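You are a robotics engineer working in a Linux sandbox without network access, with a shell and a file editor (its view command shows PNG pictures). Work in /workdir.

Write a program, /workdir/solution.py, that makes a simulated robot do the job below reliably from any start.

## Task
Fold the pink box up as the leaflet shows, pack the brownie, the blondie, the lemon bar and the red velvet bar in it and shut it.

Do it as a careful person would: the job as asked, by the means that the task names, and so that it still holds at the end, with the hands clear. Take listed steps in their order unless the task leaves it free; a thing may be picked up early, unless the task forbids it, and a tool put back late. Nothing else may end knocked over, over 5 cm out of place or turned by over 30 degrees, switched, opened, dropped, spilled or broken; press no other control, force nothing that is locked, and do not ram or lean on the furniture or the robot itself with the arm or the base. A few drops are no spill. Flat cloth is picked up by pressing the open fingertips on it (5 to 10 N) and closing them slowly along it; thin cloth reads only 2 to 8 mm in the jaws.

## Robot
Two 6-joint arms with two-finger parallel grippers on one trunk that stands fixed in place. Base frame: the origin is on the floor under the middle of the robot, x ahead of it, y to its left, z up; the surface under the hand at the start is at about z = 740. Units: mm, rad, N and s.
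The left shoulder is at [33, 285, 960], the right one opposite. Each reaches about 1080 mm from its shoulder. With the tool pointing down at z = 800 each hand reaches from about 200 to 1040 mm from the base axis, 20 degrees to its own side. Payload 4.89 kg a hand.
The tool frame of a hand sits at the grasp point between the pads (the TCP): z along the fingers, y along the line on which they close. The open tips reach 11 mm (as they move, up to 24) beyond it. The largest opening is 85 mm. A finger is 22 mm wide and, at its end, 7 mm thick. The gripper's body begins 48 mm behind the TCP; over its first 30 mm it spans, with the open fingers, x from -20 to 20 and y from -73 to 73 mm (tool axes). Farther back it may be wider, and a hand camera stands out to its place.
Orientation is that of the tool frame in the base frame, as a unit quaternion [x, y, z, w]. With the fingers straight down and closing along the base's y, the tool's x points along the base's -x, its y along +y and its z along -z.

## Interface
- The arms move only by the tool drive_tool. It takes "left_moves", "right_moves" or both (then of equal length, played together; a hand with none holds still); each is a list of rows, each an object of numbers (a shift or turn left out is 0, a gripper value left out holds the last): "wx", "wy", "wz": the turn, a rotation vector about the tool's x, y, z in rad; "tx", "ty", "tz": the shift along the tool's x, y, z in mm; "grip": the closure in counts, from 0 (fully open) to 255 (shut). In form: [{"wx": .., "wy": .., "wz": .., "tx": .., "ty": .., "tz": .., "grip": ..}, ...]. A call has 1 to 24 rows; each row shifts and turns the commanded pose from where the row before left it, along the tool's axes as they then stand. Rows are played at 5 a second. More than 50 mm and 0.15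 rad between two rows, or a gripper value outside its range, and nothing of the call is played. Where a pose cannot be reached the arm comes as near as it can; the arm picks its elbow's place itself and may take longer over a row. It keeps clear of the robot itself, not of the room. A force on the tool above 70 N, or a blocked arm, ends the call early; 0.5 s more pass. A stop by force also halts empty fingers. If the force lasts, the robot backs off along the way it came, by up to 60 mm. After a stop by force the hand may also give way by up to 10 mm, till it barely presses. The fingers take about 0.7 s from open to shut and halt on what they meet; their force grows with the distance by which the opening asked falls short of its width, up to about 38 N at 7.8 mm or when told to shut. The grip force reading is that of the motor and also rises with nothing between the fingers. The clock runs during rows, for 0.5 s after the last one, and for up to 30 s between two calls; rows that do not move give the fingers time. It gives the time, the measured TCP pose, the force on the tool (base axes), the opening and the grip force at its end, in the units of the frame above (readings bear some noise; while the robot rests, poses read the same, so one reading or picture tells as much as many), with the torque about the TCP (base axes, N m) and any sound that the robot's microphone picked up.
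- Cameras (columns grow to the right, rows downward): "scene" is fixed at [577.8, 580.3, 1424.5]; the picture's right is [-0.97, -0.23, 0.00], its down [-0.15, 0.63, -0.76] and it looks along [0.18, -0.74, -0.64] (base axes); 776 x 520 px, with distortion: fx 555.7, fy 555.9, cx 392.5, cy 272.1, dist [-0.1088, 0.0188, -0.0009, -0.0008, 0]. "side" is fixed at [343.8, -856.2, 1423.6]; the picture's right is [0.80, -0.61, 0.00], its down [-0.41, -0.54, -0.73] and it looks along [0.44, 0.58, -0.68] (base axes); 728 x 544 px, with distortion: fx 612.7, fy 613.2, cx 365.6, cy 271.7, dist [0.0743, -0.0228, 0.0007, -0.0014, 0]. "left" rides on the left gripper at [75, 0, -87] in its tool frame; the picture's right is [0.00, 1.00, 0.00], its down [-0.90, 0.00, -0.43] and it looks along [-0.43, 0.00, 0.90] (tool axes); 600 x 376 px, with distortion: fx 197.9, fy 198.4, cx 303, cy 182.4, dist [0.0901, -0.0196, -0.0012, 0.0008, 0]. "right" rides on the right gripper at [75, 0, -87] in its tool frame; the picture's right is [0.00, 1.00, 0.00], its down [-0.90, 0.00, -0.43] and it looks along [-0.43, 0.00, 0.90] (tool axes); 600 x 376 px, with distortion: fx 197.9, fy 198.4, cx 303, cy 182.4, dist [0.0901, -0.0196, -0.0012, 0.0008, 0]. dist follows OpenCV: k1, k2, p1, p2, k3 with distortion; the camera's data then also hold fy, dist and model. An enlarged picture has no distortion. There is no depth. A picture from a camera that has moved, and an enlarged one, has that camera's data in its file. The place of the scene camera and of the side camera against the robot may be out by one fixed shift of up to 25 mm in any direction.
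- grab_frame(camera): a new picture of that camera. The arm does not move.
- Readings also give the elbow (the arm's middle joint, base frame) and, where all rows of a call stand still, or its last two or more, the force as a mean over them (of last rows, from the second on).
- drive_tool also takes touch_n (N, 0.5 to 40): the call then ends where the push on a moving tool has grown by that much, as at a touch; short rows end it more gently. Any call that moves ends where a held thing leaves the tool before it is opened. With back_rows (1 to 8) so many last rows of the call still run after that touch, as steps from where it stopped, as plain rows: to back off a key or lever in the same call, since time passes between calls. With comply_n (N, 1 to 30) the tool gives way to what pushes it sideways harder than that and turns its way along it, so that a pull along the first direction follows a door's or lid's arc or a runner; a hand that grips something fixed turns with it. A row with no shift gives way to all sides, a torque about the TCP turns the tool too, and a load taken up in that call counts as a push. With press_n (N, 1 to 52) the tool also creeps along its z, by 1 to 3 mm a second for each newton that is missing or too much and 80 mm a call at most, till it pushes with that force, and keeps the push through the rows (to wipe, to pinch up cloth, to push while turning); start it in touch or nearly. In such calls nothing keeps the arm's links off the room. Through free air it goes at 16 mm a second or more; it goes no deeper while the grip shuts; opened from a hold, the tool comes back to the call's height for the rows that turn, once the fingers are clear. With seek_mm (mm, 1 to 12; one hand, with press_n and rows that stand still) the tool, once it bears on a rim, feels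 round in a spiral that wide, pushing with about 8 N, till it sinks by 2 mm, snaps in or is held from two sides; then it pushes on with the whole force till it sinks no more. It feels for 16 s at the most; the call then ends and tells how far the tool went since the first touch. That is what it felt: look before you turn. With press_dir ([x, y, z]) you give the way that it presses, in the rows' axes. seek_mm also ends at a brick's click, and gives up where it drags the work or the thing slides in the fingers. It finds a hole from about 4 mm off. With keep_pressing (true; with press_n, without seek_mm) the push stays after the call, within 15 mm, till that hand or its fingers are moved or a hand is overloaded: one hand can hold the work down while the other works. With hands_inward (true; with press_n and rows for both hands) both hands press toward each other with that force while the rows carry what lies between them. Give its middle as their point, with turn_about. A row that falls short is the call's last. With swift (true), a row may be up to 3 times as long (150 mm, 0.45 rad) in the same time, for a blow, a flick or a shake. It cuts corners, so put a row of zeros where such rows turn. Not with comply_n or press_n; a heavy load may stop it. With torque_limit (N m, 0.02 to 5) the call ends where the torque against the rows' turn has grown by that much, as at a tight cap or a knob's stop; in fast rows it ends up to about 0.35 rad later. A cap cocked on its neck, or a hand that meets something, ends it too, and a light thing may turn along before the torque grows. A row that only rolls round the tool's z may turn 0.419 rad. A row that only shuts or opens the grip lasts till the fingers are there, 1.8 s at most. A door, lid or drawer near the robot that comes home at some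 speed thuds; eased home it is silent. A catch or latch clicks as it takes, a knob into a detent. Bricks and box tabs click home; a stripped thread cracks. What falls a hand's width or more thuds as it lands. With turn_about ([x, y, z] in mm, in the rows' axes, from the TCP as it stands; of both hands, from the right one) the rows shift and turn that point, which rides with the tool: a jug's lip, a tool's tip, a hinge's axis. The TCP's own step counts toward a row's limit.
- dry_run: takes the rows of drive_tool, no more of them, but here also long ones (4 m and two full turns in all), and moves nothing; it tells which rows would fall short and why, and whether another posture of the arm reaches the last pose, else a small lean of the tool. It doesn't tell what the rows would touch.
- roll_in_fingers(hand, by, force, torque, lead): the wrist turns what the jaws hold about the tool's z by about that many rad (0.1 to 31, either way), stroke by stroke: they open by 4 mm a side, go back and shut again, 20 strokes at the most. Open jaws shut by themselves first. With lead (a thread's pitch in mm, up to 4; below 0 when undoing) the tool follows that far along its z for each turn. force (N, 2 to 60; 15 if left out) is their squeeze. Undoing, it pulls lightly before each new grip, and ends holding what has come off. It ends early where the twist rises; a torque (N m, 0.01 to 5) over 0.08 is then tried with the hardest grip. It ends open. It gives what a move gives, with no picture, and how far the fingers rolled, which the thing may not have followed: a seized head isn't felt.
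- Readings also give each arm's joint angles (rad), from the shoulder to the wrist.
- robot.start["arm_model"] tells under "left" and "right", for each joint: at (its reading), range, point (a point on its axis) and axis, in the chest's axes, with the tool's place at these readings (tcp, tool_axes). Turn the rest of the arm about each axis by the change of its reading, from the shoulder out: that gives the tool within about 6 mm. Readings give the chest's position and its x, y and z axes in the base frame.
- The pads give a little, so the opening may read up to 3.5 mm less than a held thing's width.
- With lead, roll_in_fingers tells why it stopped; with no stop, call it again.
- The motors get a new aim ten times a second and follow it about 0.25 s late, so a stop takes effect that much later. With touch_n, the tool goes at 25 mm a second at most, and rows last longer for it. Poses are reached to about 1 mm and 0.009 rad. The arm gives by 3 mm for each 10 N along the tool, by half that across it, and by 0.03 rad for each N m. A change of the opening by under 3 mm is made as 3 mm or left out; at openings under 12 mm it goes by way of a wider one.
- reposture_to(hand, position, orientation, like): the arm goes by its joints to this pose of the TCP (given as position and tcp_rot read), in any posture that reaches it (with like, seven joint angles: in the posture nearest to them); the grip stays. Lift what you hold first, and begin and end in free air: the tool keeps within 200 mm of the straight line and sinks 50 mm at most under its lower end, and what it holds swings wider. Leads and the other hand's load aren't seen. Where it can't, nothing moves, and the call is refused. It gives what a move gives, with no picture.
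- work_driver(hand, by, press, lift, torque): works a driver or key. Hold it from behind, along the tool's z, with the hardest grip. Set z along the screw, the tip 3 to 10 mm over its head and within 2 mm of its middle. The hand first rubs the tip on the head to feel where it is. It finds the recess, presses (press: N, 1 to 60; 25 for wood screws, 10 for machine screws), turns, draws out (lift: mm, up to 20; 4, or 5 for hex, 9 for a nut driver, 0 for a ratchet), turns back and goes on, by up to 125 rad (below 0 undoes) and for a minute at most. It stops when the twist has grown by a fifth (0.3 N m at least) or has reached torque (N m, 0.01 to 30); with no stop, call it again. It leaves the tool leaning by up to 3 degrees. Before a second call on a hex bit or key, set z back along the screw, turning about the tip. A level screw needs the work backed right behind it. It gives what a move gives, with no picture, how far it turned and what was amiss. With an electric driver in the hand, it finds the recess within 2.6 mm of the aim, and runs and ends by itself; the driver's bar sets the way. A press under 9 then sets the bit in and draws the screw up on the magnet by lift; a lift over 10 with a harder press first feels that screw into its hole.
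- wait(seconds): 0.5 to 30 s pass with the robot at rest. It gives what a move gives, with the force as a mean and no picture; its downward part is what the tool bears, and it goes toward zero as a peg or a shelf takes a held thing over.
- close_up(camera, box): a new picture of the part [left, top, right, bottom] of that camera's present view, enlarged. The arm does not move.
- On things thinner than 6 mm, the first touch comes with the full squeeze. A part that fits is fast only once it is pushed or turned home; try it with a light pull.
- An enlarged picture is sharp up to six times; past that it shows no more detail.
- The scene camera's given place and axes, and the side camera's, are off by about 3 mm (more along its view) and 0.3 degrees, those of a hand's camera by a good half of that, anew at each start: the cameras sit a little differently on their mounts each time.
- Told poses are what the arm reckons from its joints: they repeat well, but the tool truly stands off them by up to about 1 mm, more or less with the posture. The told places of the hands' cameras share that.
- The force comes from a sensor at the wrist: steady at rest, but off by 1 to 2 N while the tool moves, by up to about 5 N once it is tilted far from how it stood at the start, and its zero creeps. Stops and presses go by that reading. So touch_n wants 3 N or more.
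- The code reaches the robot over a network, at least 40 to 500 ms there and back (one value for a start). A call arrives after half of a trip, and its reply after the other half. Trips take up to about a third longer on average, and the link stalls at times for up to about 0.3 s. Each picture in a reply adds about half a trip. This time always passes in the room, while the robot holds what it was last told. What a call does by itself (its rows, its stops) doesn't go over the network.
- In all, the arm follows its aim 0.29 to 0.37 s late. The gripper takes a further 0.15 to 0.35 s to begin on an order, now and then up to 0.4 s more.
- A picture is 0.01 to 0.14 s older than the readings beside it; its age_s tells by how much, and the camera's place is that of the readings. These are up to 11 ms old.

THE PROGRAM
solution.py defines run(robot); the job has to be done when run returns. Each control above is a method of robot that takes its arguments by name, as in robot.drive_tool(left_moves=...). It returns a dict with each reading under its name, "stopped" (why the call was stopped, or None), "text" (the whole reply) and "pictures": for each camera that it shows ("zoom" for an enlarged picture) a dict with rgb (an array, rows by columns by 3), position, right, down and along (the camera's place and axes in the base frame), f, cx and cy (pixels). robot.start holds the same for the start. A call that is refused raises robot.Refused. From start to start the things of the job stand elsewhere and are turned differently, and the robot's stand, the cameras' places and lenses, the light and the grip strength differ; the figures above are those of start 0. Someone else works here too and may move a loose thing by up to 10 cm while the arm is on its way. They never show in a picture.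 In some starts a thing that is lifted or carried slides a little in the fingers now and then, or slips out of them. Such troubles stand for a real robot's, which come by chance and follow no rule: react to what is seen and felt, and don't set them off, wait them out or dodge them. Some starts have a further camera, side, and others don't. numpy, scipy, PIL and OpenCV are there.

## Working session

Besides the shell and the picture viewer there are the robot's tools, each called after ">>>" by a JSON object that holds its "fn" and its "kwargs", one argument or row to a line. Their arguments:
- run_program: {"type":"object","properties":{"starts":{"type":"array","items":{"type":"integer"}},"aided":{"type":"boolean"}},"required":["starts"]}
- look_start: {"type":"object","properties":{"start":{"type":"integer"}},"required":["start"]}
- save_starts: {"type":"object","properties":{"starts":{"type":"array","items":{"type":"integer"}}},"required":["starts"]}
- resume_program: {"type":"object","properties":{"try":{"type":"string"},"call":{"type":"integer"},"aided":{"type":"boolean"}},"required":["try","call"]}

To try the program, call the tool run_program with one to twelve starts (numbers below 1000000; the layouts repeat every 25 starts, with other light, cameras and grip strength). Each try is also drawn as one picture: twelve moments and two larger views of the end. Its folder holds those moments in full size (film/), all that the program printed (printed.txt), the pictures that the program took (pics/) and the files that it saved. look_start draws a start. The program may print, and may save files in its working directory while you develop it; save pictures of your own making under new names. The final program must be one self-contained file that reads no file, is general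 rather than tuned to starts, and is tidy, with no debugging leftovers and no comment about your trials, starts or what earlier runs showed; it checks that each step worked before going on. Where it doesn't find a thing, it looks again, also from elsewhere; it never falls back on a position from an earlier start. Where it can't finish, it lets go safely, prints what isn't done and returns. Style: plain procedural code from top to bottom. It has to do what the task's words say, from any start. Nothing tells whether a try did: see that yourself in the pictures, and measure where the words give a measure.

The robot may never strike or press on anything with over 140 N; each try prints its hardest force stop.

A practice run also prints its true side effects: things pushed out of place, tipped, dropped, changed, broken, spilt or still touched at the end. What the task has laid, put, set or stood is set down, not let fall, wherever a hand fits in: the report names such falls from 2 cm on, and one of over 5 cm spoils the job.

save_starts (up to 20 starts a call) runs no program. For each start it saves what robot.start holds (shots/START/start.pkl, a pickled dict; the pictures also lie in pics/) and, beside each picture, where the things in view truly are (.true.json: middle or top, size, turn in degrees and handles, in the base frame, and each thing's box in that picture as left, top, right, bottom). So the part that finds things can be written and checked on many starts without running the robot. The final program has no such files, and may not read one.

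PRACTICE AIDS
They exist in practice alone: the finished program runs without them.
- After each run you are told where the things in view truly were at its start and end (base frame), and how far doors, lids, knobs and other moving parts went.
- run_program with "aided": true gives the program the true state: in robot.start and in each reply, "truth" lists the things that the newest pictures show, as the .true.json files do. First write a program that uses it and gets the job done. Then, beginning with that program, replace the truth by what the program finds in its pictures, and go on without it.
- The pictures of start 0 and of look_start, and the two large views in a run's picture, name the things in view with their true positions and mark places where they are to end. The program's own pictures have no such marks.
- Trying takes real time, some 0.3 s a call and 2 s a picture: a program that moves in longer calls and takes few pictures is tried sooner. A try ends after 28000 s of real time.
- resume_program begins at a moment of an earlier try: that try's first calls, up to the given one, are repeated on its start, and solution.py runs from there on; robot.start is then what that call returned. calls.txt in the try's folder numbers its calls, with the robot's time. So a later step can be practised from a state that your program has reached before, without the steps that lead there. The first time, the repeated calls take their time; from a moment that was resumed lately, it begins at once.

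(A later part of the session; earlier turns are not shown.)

```bash
cd /workdir; ls; wc -l src/*.py
```

```text
b.py
b.sh
dev
fake.py
geo.py
lay.py
lay2.py
mont.py
ortho.py
pics
runs
shots
show.py
solution.py
src
src_033
start0
t1.py
  213 src/1_base.py
  288 src/2_see.py
  191 src/3_look.py
  358 src/4_fold.py
 1050 total
```

```bash
cd /workdir; cat src/1_base.py
```

```text
"""Fold the pink box, pack the four squares into it and shut it.

Lengths are in mm and angles in degrees; heights count from the table top.
Box frame: the origin is the middle of the box's floor, u points to its near side, v to its lid.
A hand pose is [x, y, z, heading, lean x, lean y] of the shut fingertips. The heading is the way
that the hand's camera stands out, the lean the way that the fingers point off straight down.
"""
import re
from types import SimpleNamespace

import cv2
import numpy as np
from scipy.optimize import least_squares
from scipy.signal import fftconvolve
from scipy.spatial.transform import Rotation

HANDS = ('left', 'right')
TABLE = np.array([0, 0, 740.0])
TIP = 24                    # shut fingertips beyond the TCP
HALF_FINGER = 11
WRIST = 266                 # wrist centre behind the shut fingertips
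REACH = 900                 # wrist centre from the arm's first axis, with the elbow still bent
CARD = 2.8

now = SimpleNamespace()     # the robot, and what is known of it and of the things


class Failed(Exception):
    """A step did not work."""


# ---------------------------------------------------------------- geometry

def sin(angle):
    return np.sin(np.radians(angle))


def cos(angle):
    return np.cos(np.radians(angle))


def spin(angle):
    return np.array([[cos(angle), -sin(angle), 0], [sin(angle), cos(angle), 0], [0, 0, 1]])


def turned(vector):
    return Rotation.from_rotvec(np.radians(vector)).as_matrix()


def nearest_angle(angle, near, period=360):
    return near + (angle - near + period / 2) % period - period / 2


def placed(points, place):
    """Points given in the frame of a thing that stands at place = [x, y, yaw]."""
    return np.asarray(points) @ spin(place[2]).T + [place[0], place[1], 0]


def in_box_frame(point):
    return (np.asarray(point) - [*now.box[:2], 0]) @ spin(now.box[2])


def tool_axes(pose):
    return turned([pose[5], -pose[4], 0]) @ spin(pose[3]) @ np.diag([1, -1, -1])


def at(u, v, z, turn=0, lean=(0, 0), point=(0, 0, 0), place=None):
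    """The pose that puts a point of the hand (tool axes, from the shut tips) at u, v, z."""
    place = now.box if place is None else place
    pose = np.array([*placed([u, v, z], place), place[2] + turn, *spin(place[2])[:2, :2] @ lean])
    pose[:3] -= tool_axes(pose) @ point
    return pose


def height(pose, z):
    return np.array([*pose[:2], z, *pose[3:]])


def tips(width):
    """Where the fingertips are at this opening, from the shut tips: they draw back as they open."""
    return np.array([0, 0, np.sqrt(57.5 ** 2 - (width / 2 - 5.7) ** 2) - 33.2 - TIP])


def outward(hand, point):
    return np.asarray(point[:2]) - now.robot.start['arm_model'][hand]['point'][0][:2]


def spare_reach(hand, pose):
    wrist = pose[:3] - WRIST * tool_axes(pose)[:, 2]
    return REACH - 0.013 * pose[4:] @ pose[4:] - 0.0009 * pose[2] ** 2 - np.hypot(*outward(hand, wrist))


def in_reach(hand, pose):
    """The pose, leaned outward as far as the arm needs to get there."""
    pose = pose.copy()
    way = outward(hand, pose)
    while spare_reach(hand, pose) < 0 and np.hypot(*pose[4:]) < 50:
        pose[4:] += 0.5 * way / np.hypot(*way)
    return pose


# ---------------------------------------------------------------- moving

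def tool_frame(pose):
    frame = np.eye(4)
    frame[:3, :3] = tool_axes(pose)
    frame[:3, 3] = pose[:3] + TABLE - TIP * frame[:3, 2]
    return frame


def measured(hand):
    axes = Rotation.from_quat(now.reading[hand + '_tcp_rot']).as_matrix()
    z = axes[:, 2]
    lean = z[:2] / max(np.hypot(*z[:2]), 1e-9) * np.degrees(np.arccos(min(-z[2], 1)))
    x = turned([-lean[1], lean[0], 0]) @ axes[:, 0]
    heading = nearest_angle(np.degrees(np.arctan2(x[1], x[0])), now.pose[hand][3])
    return np.array([*(now.reading[hand + '_position'] + TIP * z - TABLE), heading, *lean])


def felt(hand, point=(0, 0, 0)):
    """Where a point of the hand is in the box frame."""
    pose = measured(hand)
    return in_box_frame(pose[:3] + tool_axes(pose) @ point)


def opening(hand):
    return now.reading[hand + '_width']


def counts(width):
    return round(float(np.interp(width, [0, 4.8, 18.5, 31.1, 45.1, 52.5, 65.1, 85.2],
                                 [255, 240, 200, 160, 120, 100, 60, 0])))


def row(start, end, width):
    change = np.linalg.inv(tool_frame(start)) @ tool_frame(end)
    values = [*Rotation.from_matrix(change[:3, :3]).as_rotvec(), *change[:3, 3]]
    entry = dict(zip(('wx', 'wy', 'wz', 'tx', 'ty', 'tz'), map(float, values)))
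    if width is not None:
        entry['grip'] = counts(width)
    return entry


def move(paths, step=42, swing=8, jaws=None, rest=0, free=False, **options):
    """Take the hands together along {hand: pose or list of poses}, and tell whether a touch ended it.

    step and swing limit a row's shift and turn, jaws gives {hand: opening}, rest adds still rows.
    With free, the hands end in free air, where their readings show what the arms were last told.
    """
    jaws = jaws or {}
    paths = {**{hand: now.pose[hand] for hand in jaws}, **paths}
    paths = {hand: list(np.atleast_2d(path)) for hand, path in paths.items()}
    length = max(map(len, paths.values()))
    goals = np.array([path + path[-1:] * (length - len(path)) for path in paths.values()]).swapaxes(0, 1)
    plan = []
    for index, (start, end) in enumerate(zip([np.array([now.pose[hand] for hand in paths]), *goals], goals)):
        shift, turn, lean = (np.linalg.norm((end - start)[:, part], axis=1).max()
                             for part in (slice(3), slice(3, 6), slice(4, 6)))
        n = int(np.ceil(max(shift / step, (shift + 0.42 * lean) / 46, turn / swing, 1) - 1e-6))
        plan += [(index, start + (end - start) * (k + 1) / n) for k in range(n)]
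    plan += plan[-1:] * max(rest, free)
    for first in range(0, len(plan), 24):
        part = plan[first:first + 24]
        rows = {}
        for i, hand in enumerate(paths):
            poses = [now.pose[hand]] + [poses[i] for _, poses in part]
            rows[hand + '_moves'] = [row(a, b, jaws.get(hand)) for a, b in zip(poses, poses[1:])]
            now.pose[hand] = poses[-1]
        now.reading = now.robot.drive_tool(**rows, **options)
        now.clicks += now.reading['text'].count('click')
        stop = now.reading['stopped']
        for hand in HANDS if stop else paths if 'press_n' in options else ():
            now.pose[hand] = measured(hand)
        if stop and 'left the tool' in stop:
            number = re.search(r'row (\d+)', stop)
            index = part[min(int(number[1]), len(part)) - 1 if number else -1][0]
            return move({hand: goals[index:, i] for i, hand in enumerate(paths)},
                        step, swing, jaws, rest, free, **options)
        if stop and 'touch_n' in options:
            return True
        if stop:
            raise Failed('a move was stopped: ' + stop)
    for hand in paths if free else ():
        now.pose[hand] = measured(hand)
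    return False


def set_jaws(hand, width, rest=3):
    move({}, jaws={hand: width}, rest=rest)


def over_to(hand, pose, z):
    """Up to at least z, and across to above the pose."""
    start = now.pose[hand]
    return [height(start, max(z, start[2])), height(pose, max(z, pose[2]))]


def hold_down(hand, u, v, force, turn=0, lean=(0, 0), clear=80):
    """Pin the card to the table with the shut fingertips until let_go."""
    lower_edge = -np.sign(tool_axes(at(u, v, 0, turn, lean))[2, 0]) * (np.hypot(*lean) > 15)
    pose = at(u, v, 8, turn, lean, (HALF_FINGER * lower_edge, 0, 0))
    move({hand: over_to(hand, pose, clear) + [height(pose, 35)]}, jaws={hand: 0}, free=True)
    move({hand: pose}, step=20)
    down = tool_axes(pose).T @ [0, 0, -1]
    move({hand: pose}, rest=5, press_n=force, press_dir=down.round(3).tolist(), keep_pressing=True)
    if now.reading[hand + '_ft_force'][2] < force / 2:
        raise Failed('the holding hand does not bear on the card')


def let_go(hand, z=90):
    move({hand: height(now.pose[hand], z)}, free=True)
```

```bash
cd /workdir; cat src/4_fold.py
```

```text
# ---------------------------------------------------------------- folding

def work_places():
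    """Where the blank is folded, and where the lid is done: near side over the edge, in reach of both hands."""
    x = min(now.edge + 90, max(745, now.edge + 45))
    first = np.array([x, max(-200, -250 + 1.55 * (x - 675)), 180])
    dx, dy = outward('left', (now.edge + 107, 0))
    return first, np.array([now.edge + 90, max(-92, 45 - dy - np.sqrt((REACH - 15) ** 2 - dx ** 2)), 180])


def slide_blank(goal):
    """Pinch the bridge between the floor's two slots, and slide the blank to the goal."""
    def pinch(place, z, width=53):
        return at(0, -80.5, z, -90, (0, -40), tips(width) - [HALF_FINGER, 0, 0], place)

    for _ in range(6):
        start = now.box
        move({'right': over_to('right', pinch(start, 60), 90) + [pinch(start, 60)]}, jaws={'right': 62}, free=True)
        if not find_box([take_view('right')]):
            look()
        if np.abs(now.box - goal).max() < 5 and abs(now.box[2] - goal[2]) < 2:
            return
        if np.abs(now.box - start).max() > 8:
            clear_for_slide(goal)
            continue
        start = now.box
        move({'right': pinch(start, 7, 62)})
        move({'right': pinch(start, -4, 62)}, step=2, touch_n=3)
        z = felt('right', tips(62) - [HALF_FINGER, 0, 0])[2]
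        move({'right': pinch(start, z - 0.5)}, jaws={'right': 46}, rest=4)
        if opening('right') > 49:
            move({'right': [pinch(place, z + 0.3) for place in np.linspace(start, goal, 9)]}, step=20, swing=4)
            now.box = goal
        set_jaws('right', 60, rest=2)
    raise Failed('the blank does not slide to its place')


def clear_for_slide(goal):
    swept = [placed(face, place) for place in np.linspace(now.box, goal, 12) for face in box_faces({})]
    first, second = work_places()
    clear_cakes(swept + [room_around(first, 230), room_around(second, 130)])


def crease(name, holder, spot, length, along, turn, over, dwell, push=20):
    """Raise a flat panel by its cut edge, and bend it on to the angle over, as it springs back.

    The holder pins the card at spot = (u, v, lean). along gives the other hand's two places
    along the crease: for the first lift, and for the rest.
    """
    hand = HANDS[1 - HANDS.index(holder)]
    _, point, away, _ = PANELS[name]
    away = np.array(away)
    hinge = away @ point
    face = -round(away @ [cos(turn), sin(turn)])
    side = (HALF_FINGER * face, 0, 0)

    def finger(out, z, c=along[1]):
        return at(*(away * (hinge + out) + np.abs(away[::-1]) * c), z, turn, point=side)

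    def lift(z, start, end, c, force):
        angles = [start] * 3 + list(np.linspace(start, end, 8))
        path = [finger(length * cos(a) + 3.5, z + length * (sin(a) - sin(start)), c) for a in angles]
        move({hand: path}, press_n=force, press_dir=[face, 0, 0])

    def bend(angle, radius=length - 9):
        return finger(radius * cos(angle) + 1.5 * sin(angle), 1.5 + radius * sin(angle) - 1.5 * cos(angle))

    beside = finger(length + 8, 18, along[0])
    move({hand: over_to(hand, beside, 90) + [height(beside, 60)]}, jaws={hand: 0})
    hold_down(holder, spot[0], spot[1], 45, 90, (0, spot[2]))
    move({hand: beside}, free=True)
    if finger(length, 0)[0] < now.edge - HALF_FINGER - 12:
        move({hand: height(beside, -12)}, step=20)
        lift(-12, 0, 48, along[0], 15)
    else:
        move({hand: [height(beside, z) for z in (7, 3, 0, -2)]}, rest=2)
        lift(felt(hand)[2] - 0.3, 0, 42, along[0], push)
        move({hand: finger(length + 10, 0.7 * length, along[0])}, free=True)
        move({hand: [finger(length + 8, 10), finger(length + 3, 2)]}, step=25)
        lift(2, 12, 52, along[1], 0.6 * push)
    steps = [angle for angle in (110, 130, 145, 160) if angle < over - 5]
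    move({hand: [finger(18, length / 1.85), finger(2, length / 1.65), *map(bend, steps), bend(over, length - 7)]},
         step=20, rest=dwell)
    move({hand: [*map(bend, steps[::-1] + [90]), finger(20, length), finger(30, length + 30)]}, step=25, free=True)
    let_go(holder)


def fold_up(name, least, *how, v=70):
    """Crease a panel until it stays at the least angle."""
    for _ in range(4):
        crease(name, *how)
        look(name, v=v)
        if now.folds[name] >= least:
            return
    raise Failed(f'the {name} does not stay up')


def swing_ear(hand, s, e, start, end, inset=83, dwell=0):
    """Sweep a fingertip round the crease of the ear at side s and end e of the floor."""
    def finger(angle, z=22):
        u, v = inset - 41 * sin(angle) + 12 * cos(angle), 83.2 + 41 * cos(angle) + 10 * sin(angle)
        return in_reach(hand, at(s * u, e * v, z))

    move({hand: over_to(hand, finger(start), 75) + [finger(start, 62)]}, jaws={hand: 0}, free=True)
    move({hand: [finger(angle) for angle in [*np.arange(start, end, 19), end]]}, rest=dwell)
    move({hand: [finger(end - back) for back in (25, 50, 80, 100)] + [finger(end - 100, 80)]})


def fold_sides():
    for name, spot, along in (('near', (-35, 0, 40), (25, 35)), ('far', (20, -15, 40), (5, 50))):
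        now.folds.update({f'{name} back ear': -35, f'{name} front ear': -35})
        fold_up(f'{name} side', 70, 'left', spot, 52, along, 0, 170, 10)


def fold_ears():
    for holder, worker, end, e in (('left', 'right', 'back', 1), ('right', 'left', 'front', -1)):
        ears = {f'far {end} ear': -1, f'near {end} ear': 1}
        for attempt in range(4):
            undone = [name for name in ears if now.folds[name] < 40]
            if not undone:
                break
            if attempt == 3:
                raise Failed(f'the {undone[0]} does not stay in')
            hold_down(holder, 0, -112 * e, 25)
            for name in undone:
                swing_ear(worker, ears[name], e, -62, 160)
                now.folds[name] = 78
            let_go(holder)
            look('near side', 'far side', *undone)


def raise_front_wall():
    """A light push on the far edge bends the wall's own crease, and neither of the two beyond it."""
    fold_up('front wall', 30, 'right', (0, 55, -10), 107.8, (0, 0), 90, 90, 1, 12)


def roll_inner_wall():
    """Roll the inner wall over with one finger, squeeze both walls, and rock the tabs into their slots."""
    def finger(v, z, width=44):
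        return at(0, v - width / 2, z, point=tips(width))

    def astride(v, z, lean=0):
        return at(0, v, z, 0, (0, lean))

    move({'left': [finger(-205, 120), finger(-205, 45)]}, jaws={'left': 44}, free=True)
    move({'left': [finger(-160, 55), finger(-125, 73), finger(-95, 85)]}, step=20)
    move({'left': [finger(-70, 78), finger(-55, 64), finger(-50, 54)]}, step=12, rest=2)
    move({'left': [finger(-50, 40), finger(-45, 34), finger(-44, 25)]}, step=8, rest=2)
    for width, z in ((34, 20), (24, 17)):
        move({'left': finger(width - 88, z, width)}, jaws={'left': width}, rest=3)
    move({'left': astride(-76, 10)}, step=5)
    move({'left': astride(-80, 7)}, jaws={'left': 0}, rest=5)
    now.clicks = 0
    for rise in (12, 14, 16):
        move({'left': astride(-81, rise)}, step=1.5)
        move({'left': astride(-82, 6)}, step=1.5)
        for lean in (8, -4, 0):
            move({'left': astride(-82, 8, lean)}, swing=3)
        if now.clicks:
            break
    set_jaws('left', 30)
    move({'left': astride(-83, 80)}, free=True)
    if now.clicks:
        move({'left': astride(-83, 62)}, jaws={'left': 0}, rest=2)
        move({'left': astride(-83, 45)}, step=3, touch_n=15)
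        move({'left': astride(-83, 80)}, free=True)


def lock_front_wall():
    hold_down('right', 0, 55, 45, 90, (0, -10))
    roll_inner_wall()
    let_go('right')
    if not now.clicks:
        raise Failed('the tabs do not lock')
    now.folds.update({'front wall': 90, 'inner wall': 178, 'near side': 90, 'far side': 90,
                      'near front ear': 90, 'far front ear': 90})
    look('front wall')
    if now.folds['front wall'] < 80:
        raise Failed('the front wall does not stay up')


def grip_front_wall():
    move({'left': over_to('left', at(0, -83, 80), 80) + [at(0, -83, 80)]}, jaws={'left': 30}, free=True)
    move({'left': at(0, -83, 25)}, step=20)
    set_jaws('left', 0)
    if not 6 < opening('left') < 14:
        raise Failed('the front wall is not between the fingers')


def release_front_wall():
    set_jaws('left', 30, rest=2)
    let_go('left', 80)


def drag_tray(goal):
    grip_front_wall()
    move({'left': [at(0, -83, 25.5, place=place) for place in np.linspace(now.box, goal, 5)]}, step=20, swing=4)
    now.box = goal
    release_front_wall()
    look()


def on_lid(back, lid, along, off):
    """v and z of a point that lies along the lid from its crease, and off its inner face."""
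    return (86.5 + 51.1 * cos(back) + along * cos(back + lid) - off * sin(back + lid),
            1.4 + 51.1 * sin(back) + along * sin(back + lid) + off * cos(back + lid))


def behind(v, z, lean=45):
    """The right fingertips, pointing at the box from behind."""
    return at(0, v, z, 90, (0, -lean), (-HALF_FINGER, 0, 0))


def behind_lid(angle):
    return behind(*on_lid(89, angle, 50, -1.5), np.interp(angle, [20, 70], [45, 25]))


def push_lid_up():
    """From under the lid's far end, push the back wall upright, then slide down to the lid's crease."""
    move({'right': [behind(370, 220), behind(360, 50)]}, jaws={'right': 0}, free=True)
    move({'right': [behind(260, 40)] + [behind(86.5 + 175 * cos(a), 175 * sin(a)) for a in range(17, 90, 8)]}, step=30)
    move({'right': behind_lid(0)}, step=30, rest=3)


def lift_lid():
    """Raise the lid from under its near wing, which juts out over the table's edge."""
    def under(angle, z=0, u=108):
        return at(u, 86.5 + 174 * cos(angle), z + 174 * sin(angle), 0, (-45, 0), (-HALF_FINGER, 0, 0))

    move({'right': over_to('right', under(0, 60, 135), 100) + [under(0, -12, 135)]}, jaws={'right': 0})
    move({'right': [under(0, -12), *map(under, range(5, 46, 10))]}, step=20, rest=2)
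    move({'right': [under(20), under(20, 0, 150), at(150, 380, 200, 0, (-20, 0))]})


def raise_back_wall():
    grip_front_wall()
    for s in (-1, 1):
        swing_ear('right', s, 1, 50, 168, inset=78.6, dwell=10)
    move({'right': at(60, 150, 110)})
    release_front_wall()
    hold_down('left', -5, -25, 25, -90, (0, 26))
    lift_lid()
    push_lid_up()
    move({'right': [behind(200, 70), behind(330, 100), behind(330, 230)]}, free=True)
    let_go('left', 110)
    now.folds.update({'back wall': 44, 'near back ear': 92, 'far back ear': 92})
    move({'right': at(-40, 200, 240)})
    look('back wall', 'lid')
    if now.folds['back wall'] < 25:
        raise Failed('the back wall does not rise')


def lay_lid_back():
    """The wings and the flap can be creased only against the table."""
    def finger(angle):
        return at(0, 86.5 + 150 * cos(angle), 2 + 150 * sin(angle), 90, (0, 0))

    hold_down('left', -5, -25, 25, -90, (0, 26))
    move({'right': over_to('right', finger(65), 200) + [finger(65)]}, jaws={'right': 0})
    move({'right': [finger(angle) for angle in range(60, -1, -10)]}, step=20, rest=10)
    move({'right': [finger(10), finger(30), height(finger(30), 200)]}, step=30, free=True)
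    let_go('left', 110)
    now.folds.update({'back wall': 10})
    look('back wall', 'lid', v=200)


def fold_wings_and_flap():
    fold_up('near wing', 80, 'left', (-20, 205, 40), 43.5, (245, 255), 0, 178, 10, v=200)
    fold_up('far wing', 80, 'left', (10, 205, 40), 43.5, (235, 265), 0, 178, 10, v=200)
    fold_up('flap', 40, 'left', (10, 205, 40), 43.3, (0, 0), 90, 115, 4, v=200)


def shut():
    def top(slope, along=62):
        return behind(*on_lid(89.5, 90.5 - slope, along, -1.5), 25)

    def front(v, z, lean=30):
        return at(0, v, z, -90, (0, lean), (-HALF_FINGER, 0, 0))

    for _ in range(3):
        move({'left': over_to('left', front(-110, 35, 20), 100) + [front(-110, 35, 20)]}, jaws={'left': 0}, free=True)
        move({'left': front(-90, 35, 20)})
        move({'right': height(now.pose['right'], 240)})
        push_lid_up()
        move({'right': [behind_lid(angle) for angle in (15, 30, 45, 52)] + [top(36)]}, step=20)
        move({'left': [front(-125, 50), front(-130, 110)], 'right': [top(30), top(17)]}, step=20, rest=1)
        _, v, z = felt('right', (-HALF_FINGER, 0, 0))
        slope = np.degrees(np.arctan2(z - 54, 87 - v))
        v, z = on_lid(89.5, 90.5 - slope, 163, 0)
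        tuck = [front(v - 30 * cos(a) - 1.4 * sin(a), z - 30 * sin(a) + 1.4 * cos(a)) for a in (10, 35, 50, 65, 78, 90)]
        move({'left': tuck}, step=10, rest=1)
        move({'left': front(-73, z - 32), 'right': top(10)}, step=3)
        move({'left': [front(-110, 75), front(-130, 100)]})
        move({'right': [top(6, 80), top(4, 110)]}, step=15)
        move({'right': top(0, 110)}, step=3, rest=5)
        move({'right': height(now.pose['right'], 240)}, step=25, free=True)
        now.folds.update({'back wall': 89, 'lid': 91, 'flap': 88})
        look('lid', v=150)
        if now.folds['lid'] > 83:
            return
    raise Failed('the lid does not stay shut')


# ---------------------------------------------------------------- the job

def begin():
    views = survey(HANDS)
    now.edge = find_edge(views)
    now.box = np.array([now.edge + 170, -180, 180])
    if not find_box(views, span=90):
        look()
    find_cakes(CAKES, views)


def place_blank():
    goal, _ = work_places()
    clear_for_slide(goal)
    move({'left': over_to('left', np.array([650, 280, 200, 180, 0, 0]), 100)})
    calibrate('right', 0)
    slide_blank(goal)
    move({'right': [height(now.pose['right'], 150), at(0, 280, 200)]})
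    move({'left': height(now.pose['left'], 200)})
    calibrate('left', -70)
    look()


def prepare(robot):
    now.robot, now.reading = robot, robot.start
    now.pose = {hand: np.array([0, 0, 0, 180, 0, 0]) for hand in HANDS}
    now.pose = {hand: measured(hand) for hand in HANDS}
    now.mount = {hand: np.zeros(6) for hand in HANDS}
    now.folds = dict.fromkeys(PANELS, 0)
    now.cakes, now.clicks, now.set_down = {}, 0, None


STEPS = [('find the things', begin),
         ('bring the blank to the edge of the table', place_blank),
         ('fold the sides up', fold_sides),
         ('fold the ears in', fold_ears),
         ('raise the front wall', raise_front_wall),
         ('roll the inner wall over and lock it', lock_front_wall),
         ('draw the box nearer', lambda: drag_tray(work_places()[1])),
         ('raise the back wall', raise_back_wall),
         ('lay the lid back', lay_lid_back),
         ('fold the wings and the flap', fold_wings_and_flap),
         *((f'pack the {name}', lambda name=name, slot=slot: pack(name, slot)) for name, slot in zip(CAKES, SLOTS)),
         ('shut the lid', shut)]


def run(robot):
    prepare(robot)
    for number, (what, step) in enumerate(STEPS):
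        try:
            step()
        except (Failed, robot.Refused) as reason:
            print(f'Stopped, as {reason}. Not done:', ', '.join(what for what, _ in STEPS[number:]))
            return
    print('The box is folded, packed and shut.')
```

```bash
cd /workdir; cat src/2_see.py
```

```text
# ---------------------------------------------------------------- the blank

def mirrored(half):
    return half + [(-u, v) for u, v in reversed(half)]


def blank_panels():
    """name: (parent, a point of the crease, the way away from the crease, flat outline)."""
    panels = {
        'floor': (None, None, None, mirrored([(81.4, -86.5), (81.4, 86.5)])),
        'front wall': ('floor', (0, -86.5), (0, -1), mirrored([(82.5, -86.5), (82.5, -141)])),
        'inner wall': ('front wall', (0, -141), (0, -1), mirrored(
            [(78.9, -141), (75.9, -193.5), (64, -193.5), (61, -196.4), (29, -196.4), (26, -193.5)])),
        'back wall': ('floor', (0, 86.5), (0, 1), mirrored([(82, 86.5), (82, 137.6)])),
        'lid': ('back wall', (0, 137.6), (0, 1), mirrored([(78.1, 137.6), (78.1, 301.6)])),
        'flap': ('lid', (0, 300.7), (0, 1), mirrored([(72.3, 300.7), (60.8, 343.8)])),
    }
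    for name, s in (('near', 1), ('far', -1)):
        side = [(81.4, -84.7), (132.55, -84.7), (132.55, 84.7), (81.4, 84.7)]
        wing = [(77.2, 143.2), (93.4, 150.4), (103.1, 160.8), (120.1, 190.5), (120.1, 277.7), (77.2, 294.5)]
        panels[f'{name} side'] = ('floor', (81.4 * s, 0), (s, 0), [(u * s, v) for u, v in side])
        panels[f'{name} wing'] = ('lid', (77.2 * s, 0), (s, 0), [(u * s, v) for u, v in wing])
        for end, e, tip in (('back', 1, 141.9), ('front', -1, 143.1)):
            ear = [(85, 83.2), (130.7, 83.2), (130.7, tip - 19.4), (120.3, tip), (85, tip)]
            panels[f'{name} {end} ear'] = (f'{name} side', (0, 83.2 * e), (0, e), [(u * s, v * e) for u, v in ear])
    return panels


PANELS = blank_panels()


def panel_frames(folds):
    """For each panel, the turn and the shift that take its flat points to the folded box."""
    frames = {'floor': (np.eye(3), np.zeros(3))}
    for name, (parent, crease, away, _) in list(PANELS.items())[1:]:
        turn = turned(np.array([away[1], -away[0], 0]) * folds.get(name, 0))
        crease = np.array([*crease, CARD / 2])
        frames[name] = (frames[parent][0] @ turn, frames[parent][1] + frames[parent][0] @ (crease - turn @ crease))
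    return frames


def box_faces(folds):
    return [np.array([(u, v, CARD / 2) for u, v in PANELS[name][3]]) @ turn.T + shift
            for name, (turn, shift) in panel_frames(folds).items()]


# ---------------------------------------------------------------- seeing

# the ranges of hue, saturation and brightness, all against the table's white
PINK = ((1, 35), (0.17, 0.58), (0.15, 2))
CAKES = {
    'brownie': ((-33, -3), (0.2, 0.7), (0, 0.5)),
    'blondie': ((-71, -51), (0.3, 0.85), (0.08, 2)),
    'lemon bar': ((-100, -73), (0.35, 2), (0.25, 2)),
    'red velvet bar': ((-10, 13), (0.58, 3), (0, 0.5)),
}
FINGER_ROW = 215            # the hand's own open fingers come into its picture from this row on


def view_of(hand, picture):
    image = cv2.GaussianBlur(picture['rgb'].astype(np.float32), (0, 0), 0.7) + 4
    palest = image.min(axis=2)
    white = np.median(image[palest >= np.percentile(palest, 93)], axis=0)
    red, green, blue = np.moveaxis(image / white, 2, 0)
    chroma = np.log(red / green) + 1j * np.log(blue / green)
    return dict(picture, hand=hand, colour=(np.angle(chroma, deg=True), np.abs(chroma), green),
                bare=(np.abs(chroma) < 0.15) & (green > 0.42), blush=red - green)


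def take_view(hand):
    return view_of(hand, now.robot.grab_frame(camera=hand)['pictures'][hand])


def camera(view, mount=None):
    """The camera's place and axes, corrected for the way it sits on its mount."""
    mount = now.mount[view['hand']] if mount is None else mount
    axes = np.column_stack([view['right'], view['down'], view['along']])
    return view['position'] - TABLE + axes @ mount[:3], axes @ turned(mount[3:])


def project(view, points, mount=None):
    eye, axes = camera(view, mount)
    x, y, z = np.moveaxis((points - eye) @ axes, -1, 0)
    z = np.maximum(z, np.hypot(x, y) / 1.9 + 1e-6)
    x, y = x / z, y / z
    k1, k2, p1, p2, k3 = view['dist']
    r2 = x * x + y * y
    scale = 1 + r2 * (k1 + r2 * (k2 + r2 * k3))
    return np.stack([view['cx'] + view['f'] * (x * scale + 2 * p1 * x * y + p2 * (r2 + 2 * x * x)),
                     view['cy'] + view['fy'] * (y * scale + 2 * p2 * x * y + p1 * (r2 + 2 * y * y))], axis=-1)


def sample(layer, pixels):
    pixels = pixels.astype(np.float32)
    return cv2.remap(layer.astype(np.float32), pixels[..., 0], pixels[..., 1], cv2.INTER_LINEAR)


def coloured(view, shade):
    return np.all([(low < layer) & (layer < high) for layer, (low, high) in zip(view['colour'], shade)], axis=0)


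def grid_around(middle, half, cell, z=0):
    """Points of a level plane, with x along the rows and y along the columns."""
    x, y = (middle[i] + cell * np.arange(-int(half[i] / cell), int(half[i] / cell) + 1) for i in (0, 1))
    return np.stack(np.meshgrid(x, y, [z], indexing='ij'), axis=-1)[:, :, 0]


def painted(polygons, grid):
    cell = grid[1, 0, 0] - grid[0, 0, 0]
    mask = np.zeros(grid.shape[:2], np.uint8)
    for polygon in polygons:
        corners = (polygon[:, :2] - grid[0, 0, :2])[:, ::-1] / cell
        cv2.fillPoly(mask, [np.round(corners * 16).astype(np.int32)], 1, shift=4)
    return mask


def silhouette(view, faces, place, grid):
    """What a thing hides of the grid's plane from this camera."""
    eye, _ = camera(view)
    rays = [placed(face, place) - eye for face in faces]
    return painted([eye + ray * (grid[0, 0, 2] - eye[2]) / np.minimum(ray[:, 2:], -20) for ray in rays], grid)


def match(views, evidence, faces, grid, middle, yaws):
    """The place [x, y, yaw] at which the thing's silhouettes cover most evidence, and their share of it."""
    cell = grid[1, 0, 0] - grid[0, 0, 0]
    best = (-np.inf, None, None)
    for yaw in yaws:
        masks = [silhouette(view, faces, [*middle[:2], yaw], grid).astype(np.float32) for view in views]
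        score = sum(fftconvolve(layer, mask[::-1, ::-1], 'same') for layer, mask in zip(evidence, masks))
        peak = np.argwhere(score > score.max() - 0.002 * abs(score.max()) - 1e-3)
        if score.max() > best[0]:
            shift = (peak.mean(axis=0) - np.array(score.shape) // 2) * cell
            best = (score.max(), np.array([*(middle[:2] + shift), yaw]), sum(mask.sum() for mask in masks))
    return best[1], best[0] / best[2]


def box_evidence(views, grid):
    """1 where a view shows card, -1 where it shows bare table."""
    return [sample(1.0 * coloured(view, PINK) - view['bare'], project(view, grid)) for view in views]


def outline_points():
    """Points along the panels' flat outlines, each with a neighbour just inside the card."""
    points = {}
    for name, (*_, outline) in PANELS.items():
        corners = np.array(outline, float)
        ends = np.roll(corners, -1, axis=0)
        winding = np.sign(np.sum(corners[:, 0] * ends[:, 1] - corners[:, 1] * ends[:, 0]))
        points[name] = []
        for a, b in zip(corners, ends):
            length = np.hypot(*(b - a))
            along = np.array([*(b - a), 0]) / length
            for s in np.arange(3, length - 3, 5):
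                point = np.array([*a, CARD / 2]) + s * along
                points[name].append([point, point + along, point + winding * np.cross([0, 0, 1], along)])
    return {name: np.array(found) for name, found in points.items()}


OUTLINE = outline_points()


def outline_seen(view, place, folds, mount=None):
    """The outline points, on the face of the card that is turned to the camera."""
    eye, _ = camera(view, mount)
    points = []
    for name, (turn, shift) in panel_frames(folds).items():
        part, normal = placed(OUTLINE[name] @ turn.T + shift, place), spin(place[2]) @ turn[:, 2]
        points.append(part + normal * CARD / 2 * np.tanh((eye - part[0, 0]) @ normal / 10))
    return np.concatenate(points)


def edges_found(view, place, folds, mount, search):
    """Outline points that show against the table: their numbers, pixels and normals in the picture."""
    pixels = project(view, outline_seen(view, place, folds, mount), mount)
    along = pixels[:, 1] - pixels[:, 0]
    normal = along[:, ::-1] * [1, -1] / (np.linalg.norm(along, axis=1, keepdims=True) + 1e-9)
    normal *= np.sign(((pixels[:, 0] - pixels[:, 2]) * normal).sum(axis=1, keepdims=True))
    mask = np.zeros(view['bare'].shape, np.uint8)
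    for face in box_faces(folds):
        ring = np.linspace(face, np.roll(face, -1, axis=0), 6, endpoint=False, axis=1).reshape(-1, 3)
        cv2.fillPoly(mask, [np.round(project(view, placed(ring, place), mount) * 16).astype(np.int32)], 1, shift=4)
    steps = np.arange(-search - 0.5, search + 0.6, 0.25)
    fall = -np.gradient(sample(view['blush'], pixels[:, :1] + steps[:, None] * normal[:, None]), axis=1)
    weight = np.maximum(fall - 0.5 * fall.max(axis=1, keepdims=True), 0) + 1e-9
    found = pixels[:, 0] + normal * (weight @ steps / weight.sum(axis=1))[:, None]
    good = ((sample(mask, (pixels[:, 0] + 3 * normal)[:, None]) < 0.1)
            & (sample(coloured(view, PINK), (found - 2.5 * normal)[:, None]) > 0.5)
            & (sample(view['bare'], (found + 2.5 * normal)[:, None]) > 0.5))[:, 0]
    return np.flatnonzero(good), found[good], normal[good]


def fit_box(views, loose=(), calibrate=None):
    """Fit the box's place, the loose folds and one camera's mount to the edges in the views."""
    first = np.array([*now.box, *(now.folds[name] for name in loose), *([0] * 6 if calibrate else [])], float)
    spread = np.array([50, 50, 50] + [5] * len(loose) + ([2, 2, 2, 0.2, 0.2, 0.2] if calibrate else []))

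    def model(values, view):
        folds = {**now.folds, **dict(zip(loose, values[3:]))}
        return values[:3], folds, values[-6:] if view['hand'] == calibrate else None

    def misfit(values):
        gaps = []
        for view, (index, found, normal) in zip(views, edges):
            place, folds, mount = model(values, view)
            pixels = project(view, outline_seen(view, place, folds, mount)[index, 0], mount)
            gaps.append(((pixels - found) * normal).sum(axis=1))
        return np.concatenate(gaps + [(values - first) / spread / 2])

    values = first
    for search in (6, 4, 2, 2):
        edges = [edges_found(view, *model(values, view), search) for view in views]
        fit = least_squares(misfit, values, loss='cauchy', f_scale=search / 4, max_nfev=8, x_scale='jac')
        values = fit.x
    gaps = np.abs(fit.fun[:-len(values)])
    if (gaps < 1).sum() < 40:
        return False
    now.box, now.folds, _ = model(values, views[0])
    if calibrate:
        now.mount[calibrate] = values[-6:]
    return np.mean(gaps < 1) > 0.6


def find_box(views, loose=(), span=30):
    """Find the box within span degrees of its last heading, and the angles of the loose folds."""
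    grid = grid_around(now.box, (480, 640), 4)
    yaws = now.box[2] + np.arange(-span, span + 1, 3)
    place, share = match(views, box_evidence(views, grid), box_faces(now.folds), grid, now.box, yaws)
    if share < 0.2:
        return False
    if np.hypot(*(place - now.box)[:2]) > 14 or abs(place[2] - now.box[2]) > 5:
        now.box = place
    grid = grid_around(placed([0, 70, 0], now.box), (300, 420), 2)
    evidence = box_evidence(views, grid)

    def fitness(name, angle):
        faces = box_faces({**now.folds, name: angle})
        cover = sum((silhouette(view, faces, now.box, grid) * layer).sum() for view, layer in zip(views, evidence))
        return cover - 0.3 * abs(angle - now.folds[name])

    for _ in range(2):
        for name in loose:
            now.folds[name] = max(range(0, 121, 4), key=lambda angle: fitness(name, angle))
        if not fit_box(views, loose):
            return False
    return True


def cake_faces(z):
    """The part of a cake that shows above its paper case."""
    rim = np.array([(s * a, s * b) for s in (1, -1) for a, b in ((22, -18), (22, 18), (18, 22), (-18, 22))])
    top, low = (np.column_stack([rim, np.full(len(rim), z + level)]) for level in (25, 15))
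    return [top] + [np.array([top[i - 1], top[i], low[i], low[i - 1]]) for i in range(len(rim))]


def cake_evidence(name, view, grid):
    """1 where the view shows the cake's colour, -1 where it does not, and 0 where it cannot tell."""
    layer = 2.0 * coloured(view, CAKES[name]) - 1
    layer[FINGER_ROW:] = 0
    return sample(cv2.GaussianBlur(layer, (0, 0), 1), project(view, grid))


def spot_cake(name, views):
    """Roughly where a cake is on the table, or None."""
    grid = grid_around((now.edge + 260, 0), (260, 480), 2, z=22)
    layers = [np.maximum(cake_evidence(name, view, grid), 0) for view in views]
    score = np.max([cv2.blur(layer, (21, 21)) - 0.7 * cv2.blur(layer, (45, 45)) for layer in layers], axis=0)
    peak = np.unravel_index(cv2.blur(score, (7, 7)).argmax(), score.shape)
    return np.array([*grid[peak][:2], 0]) if score[peak] > 0.35 else None


def measure_cake(name, view, near, z=0):
    """The place of a cake whose foot is at height z within some 3 cm of near, or None."""
    place, share = near, 0
    for half, cell, yaws in ((75, 1.5, np.arange(-45, 45, 6)), (50, 0.5, np.arange(-6, 6.1, 1))):
        grid = grid_around(place, (half, half), cell, z + 22)
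        place, share = match([view], [cake_evidence(name, view, grid)], cake_faces(z), grid, place, place[2] + yaws)
    return place if share > 0.25 else None


def find_edge(views):
    """The x of the table's near edge."""
    grid = grid_around((650, -100), (250, 400), 1)
    bare = np.max([sample(view['bare'], project(view, grid)) for view in views], axis=0).mean(axis=1)
    rise = np.convolve(bare, [1] * 6 + [-1] * 6, 'same')[10:-10]
    return grid[10 + rise.argmax(), 0, 0] - 0.5
```

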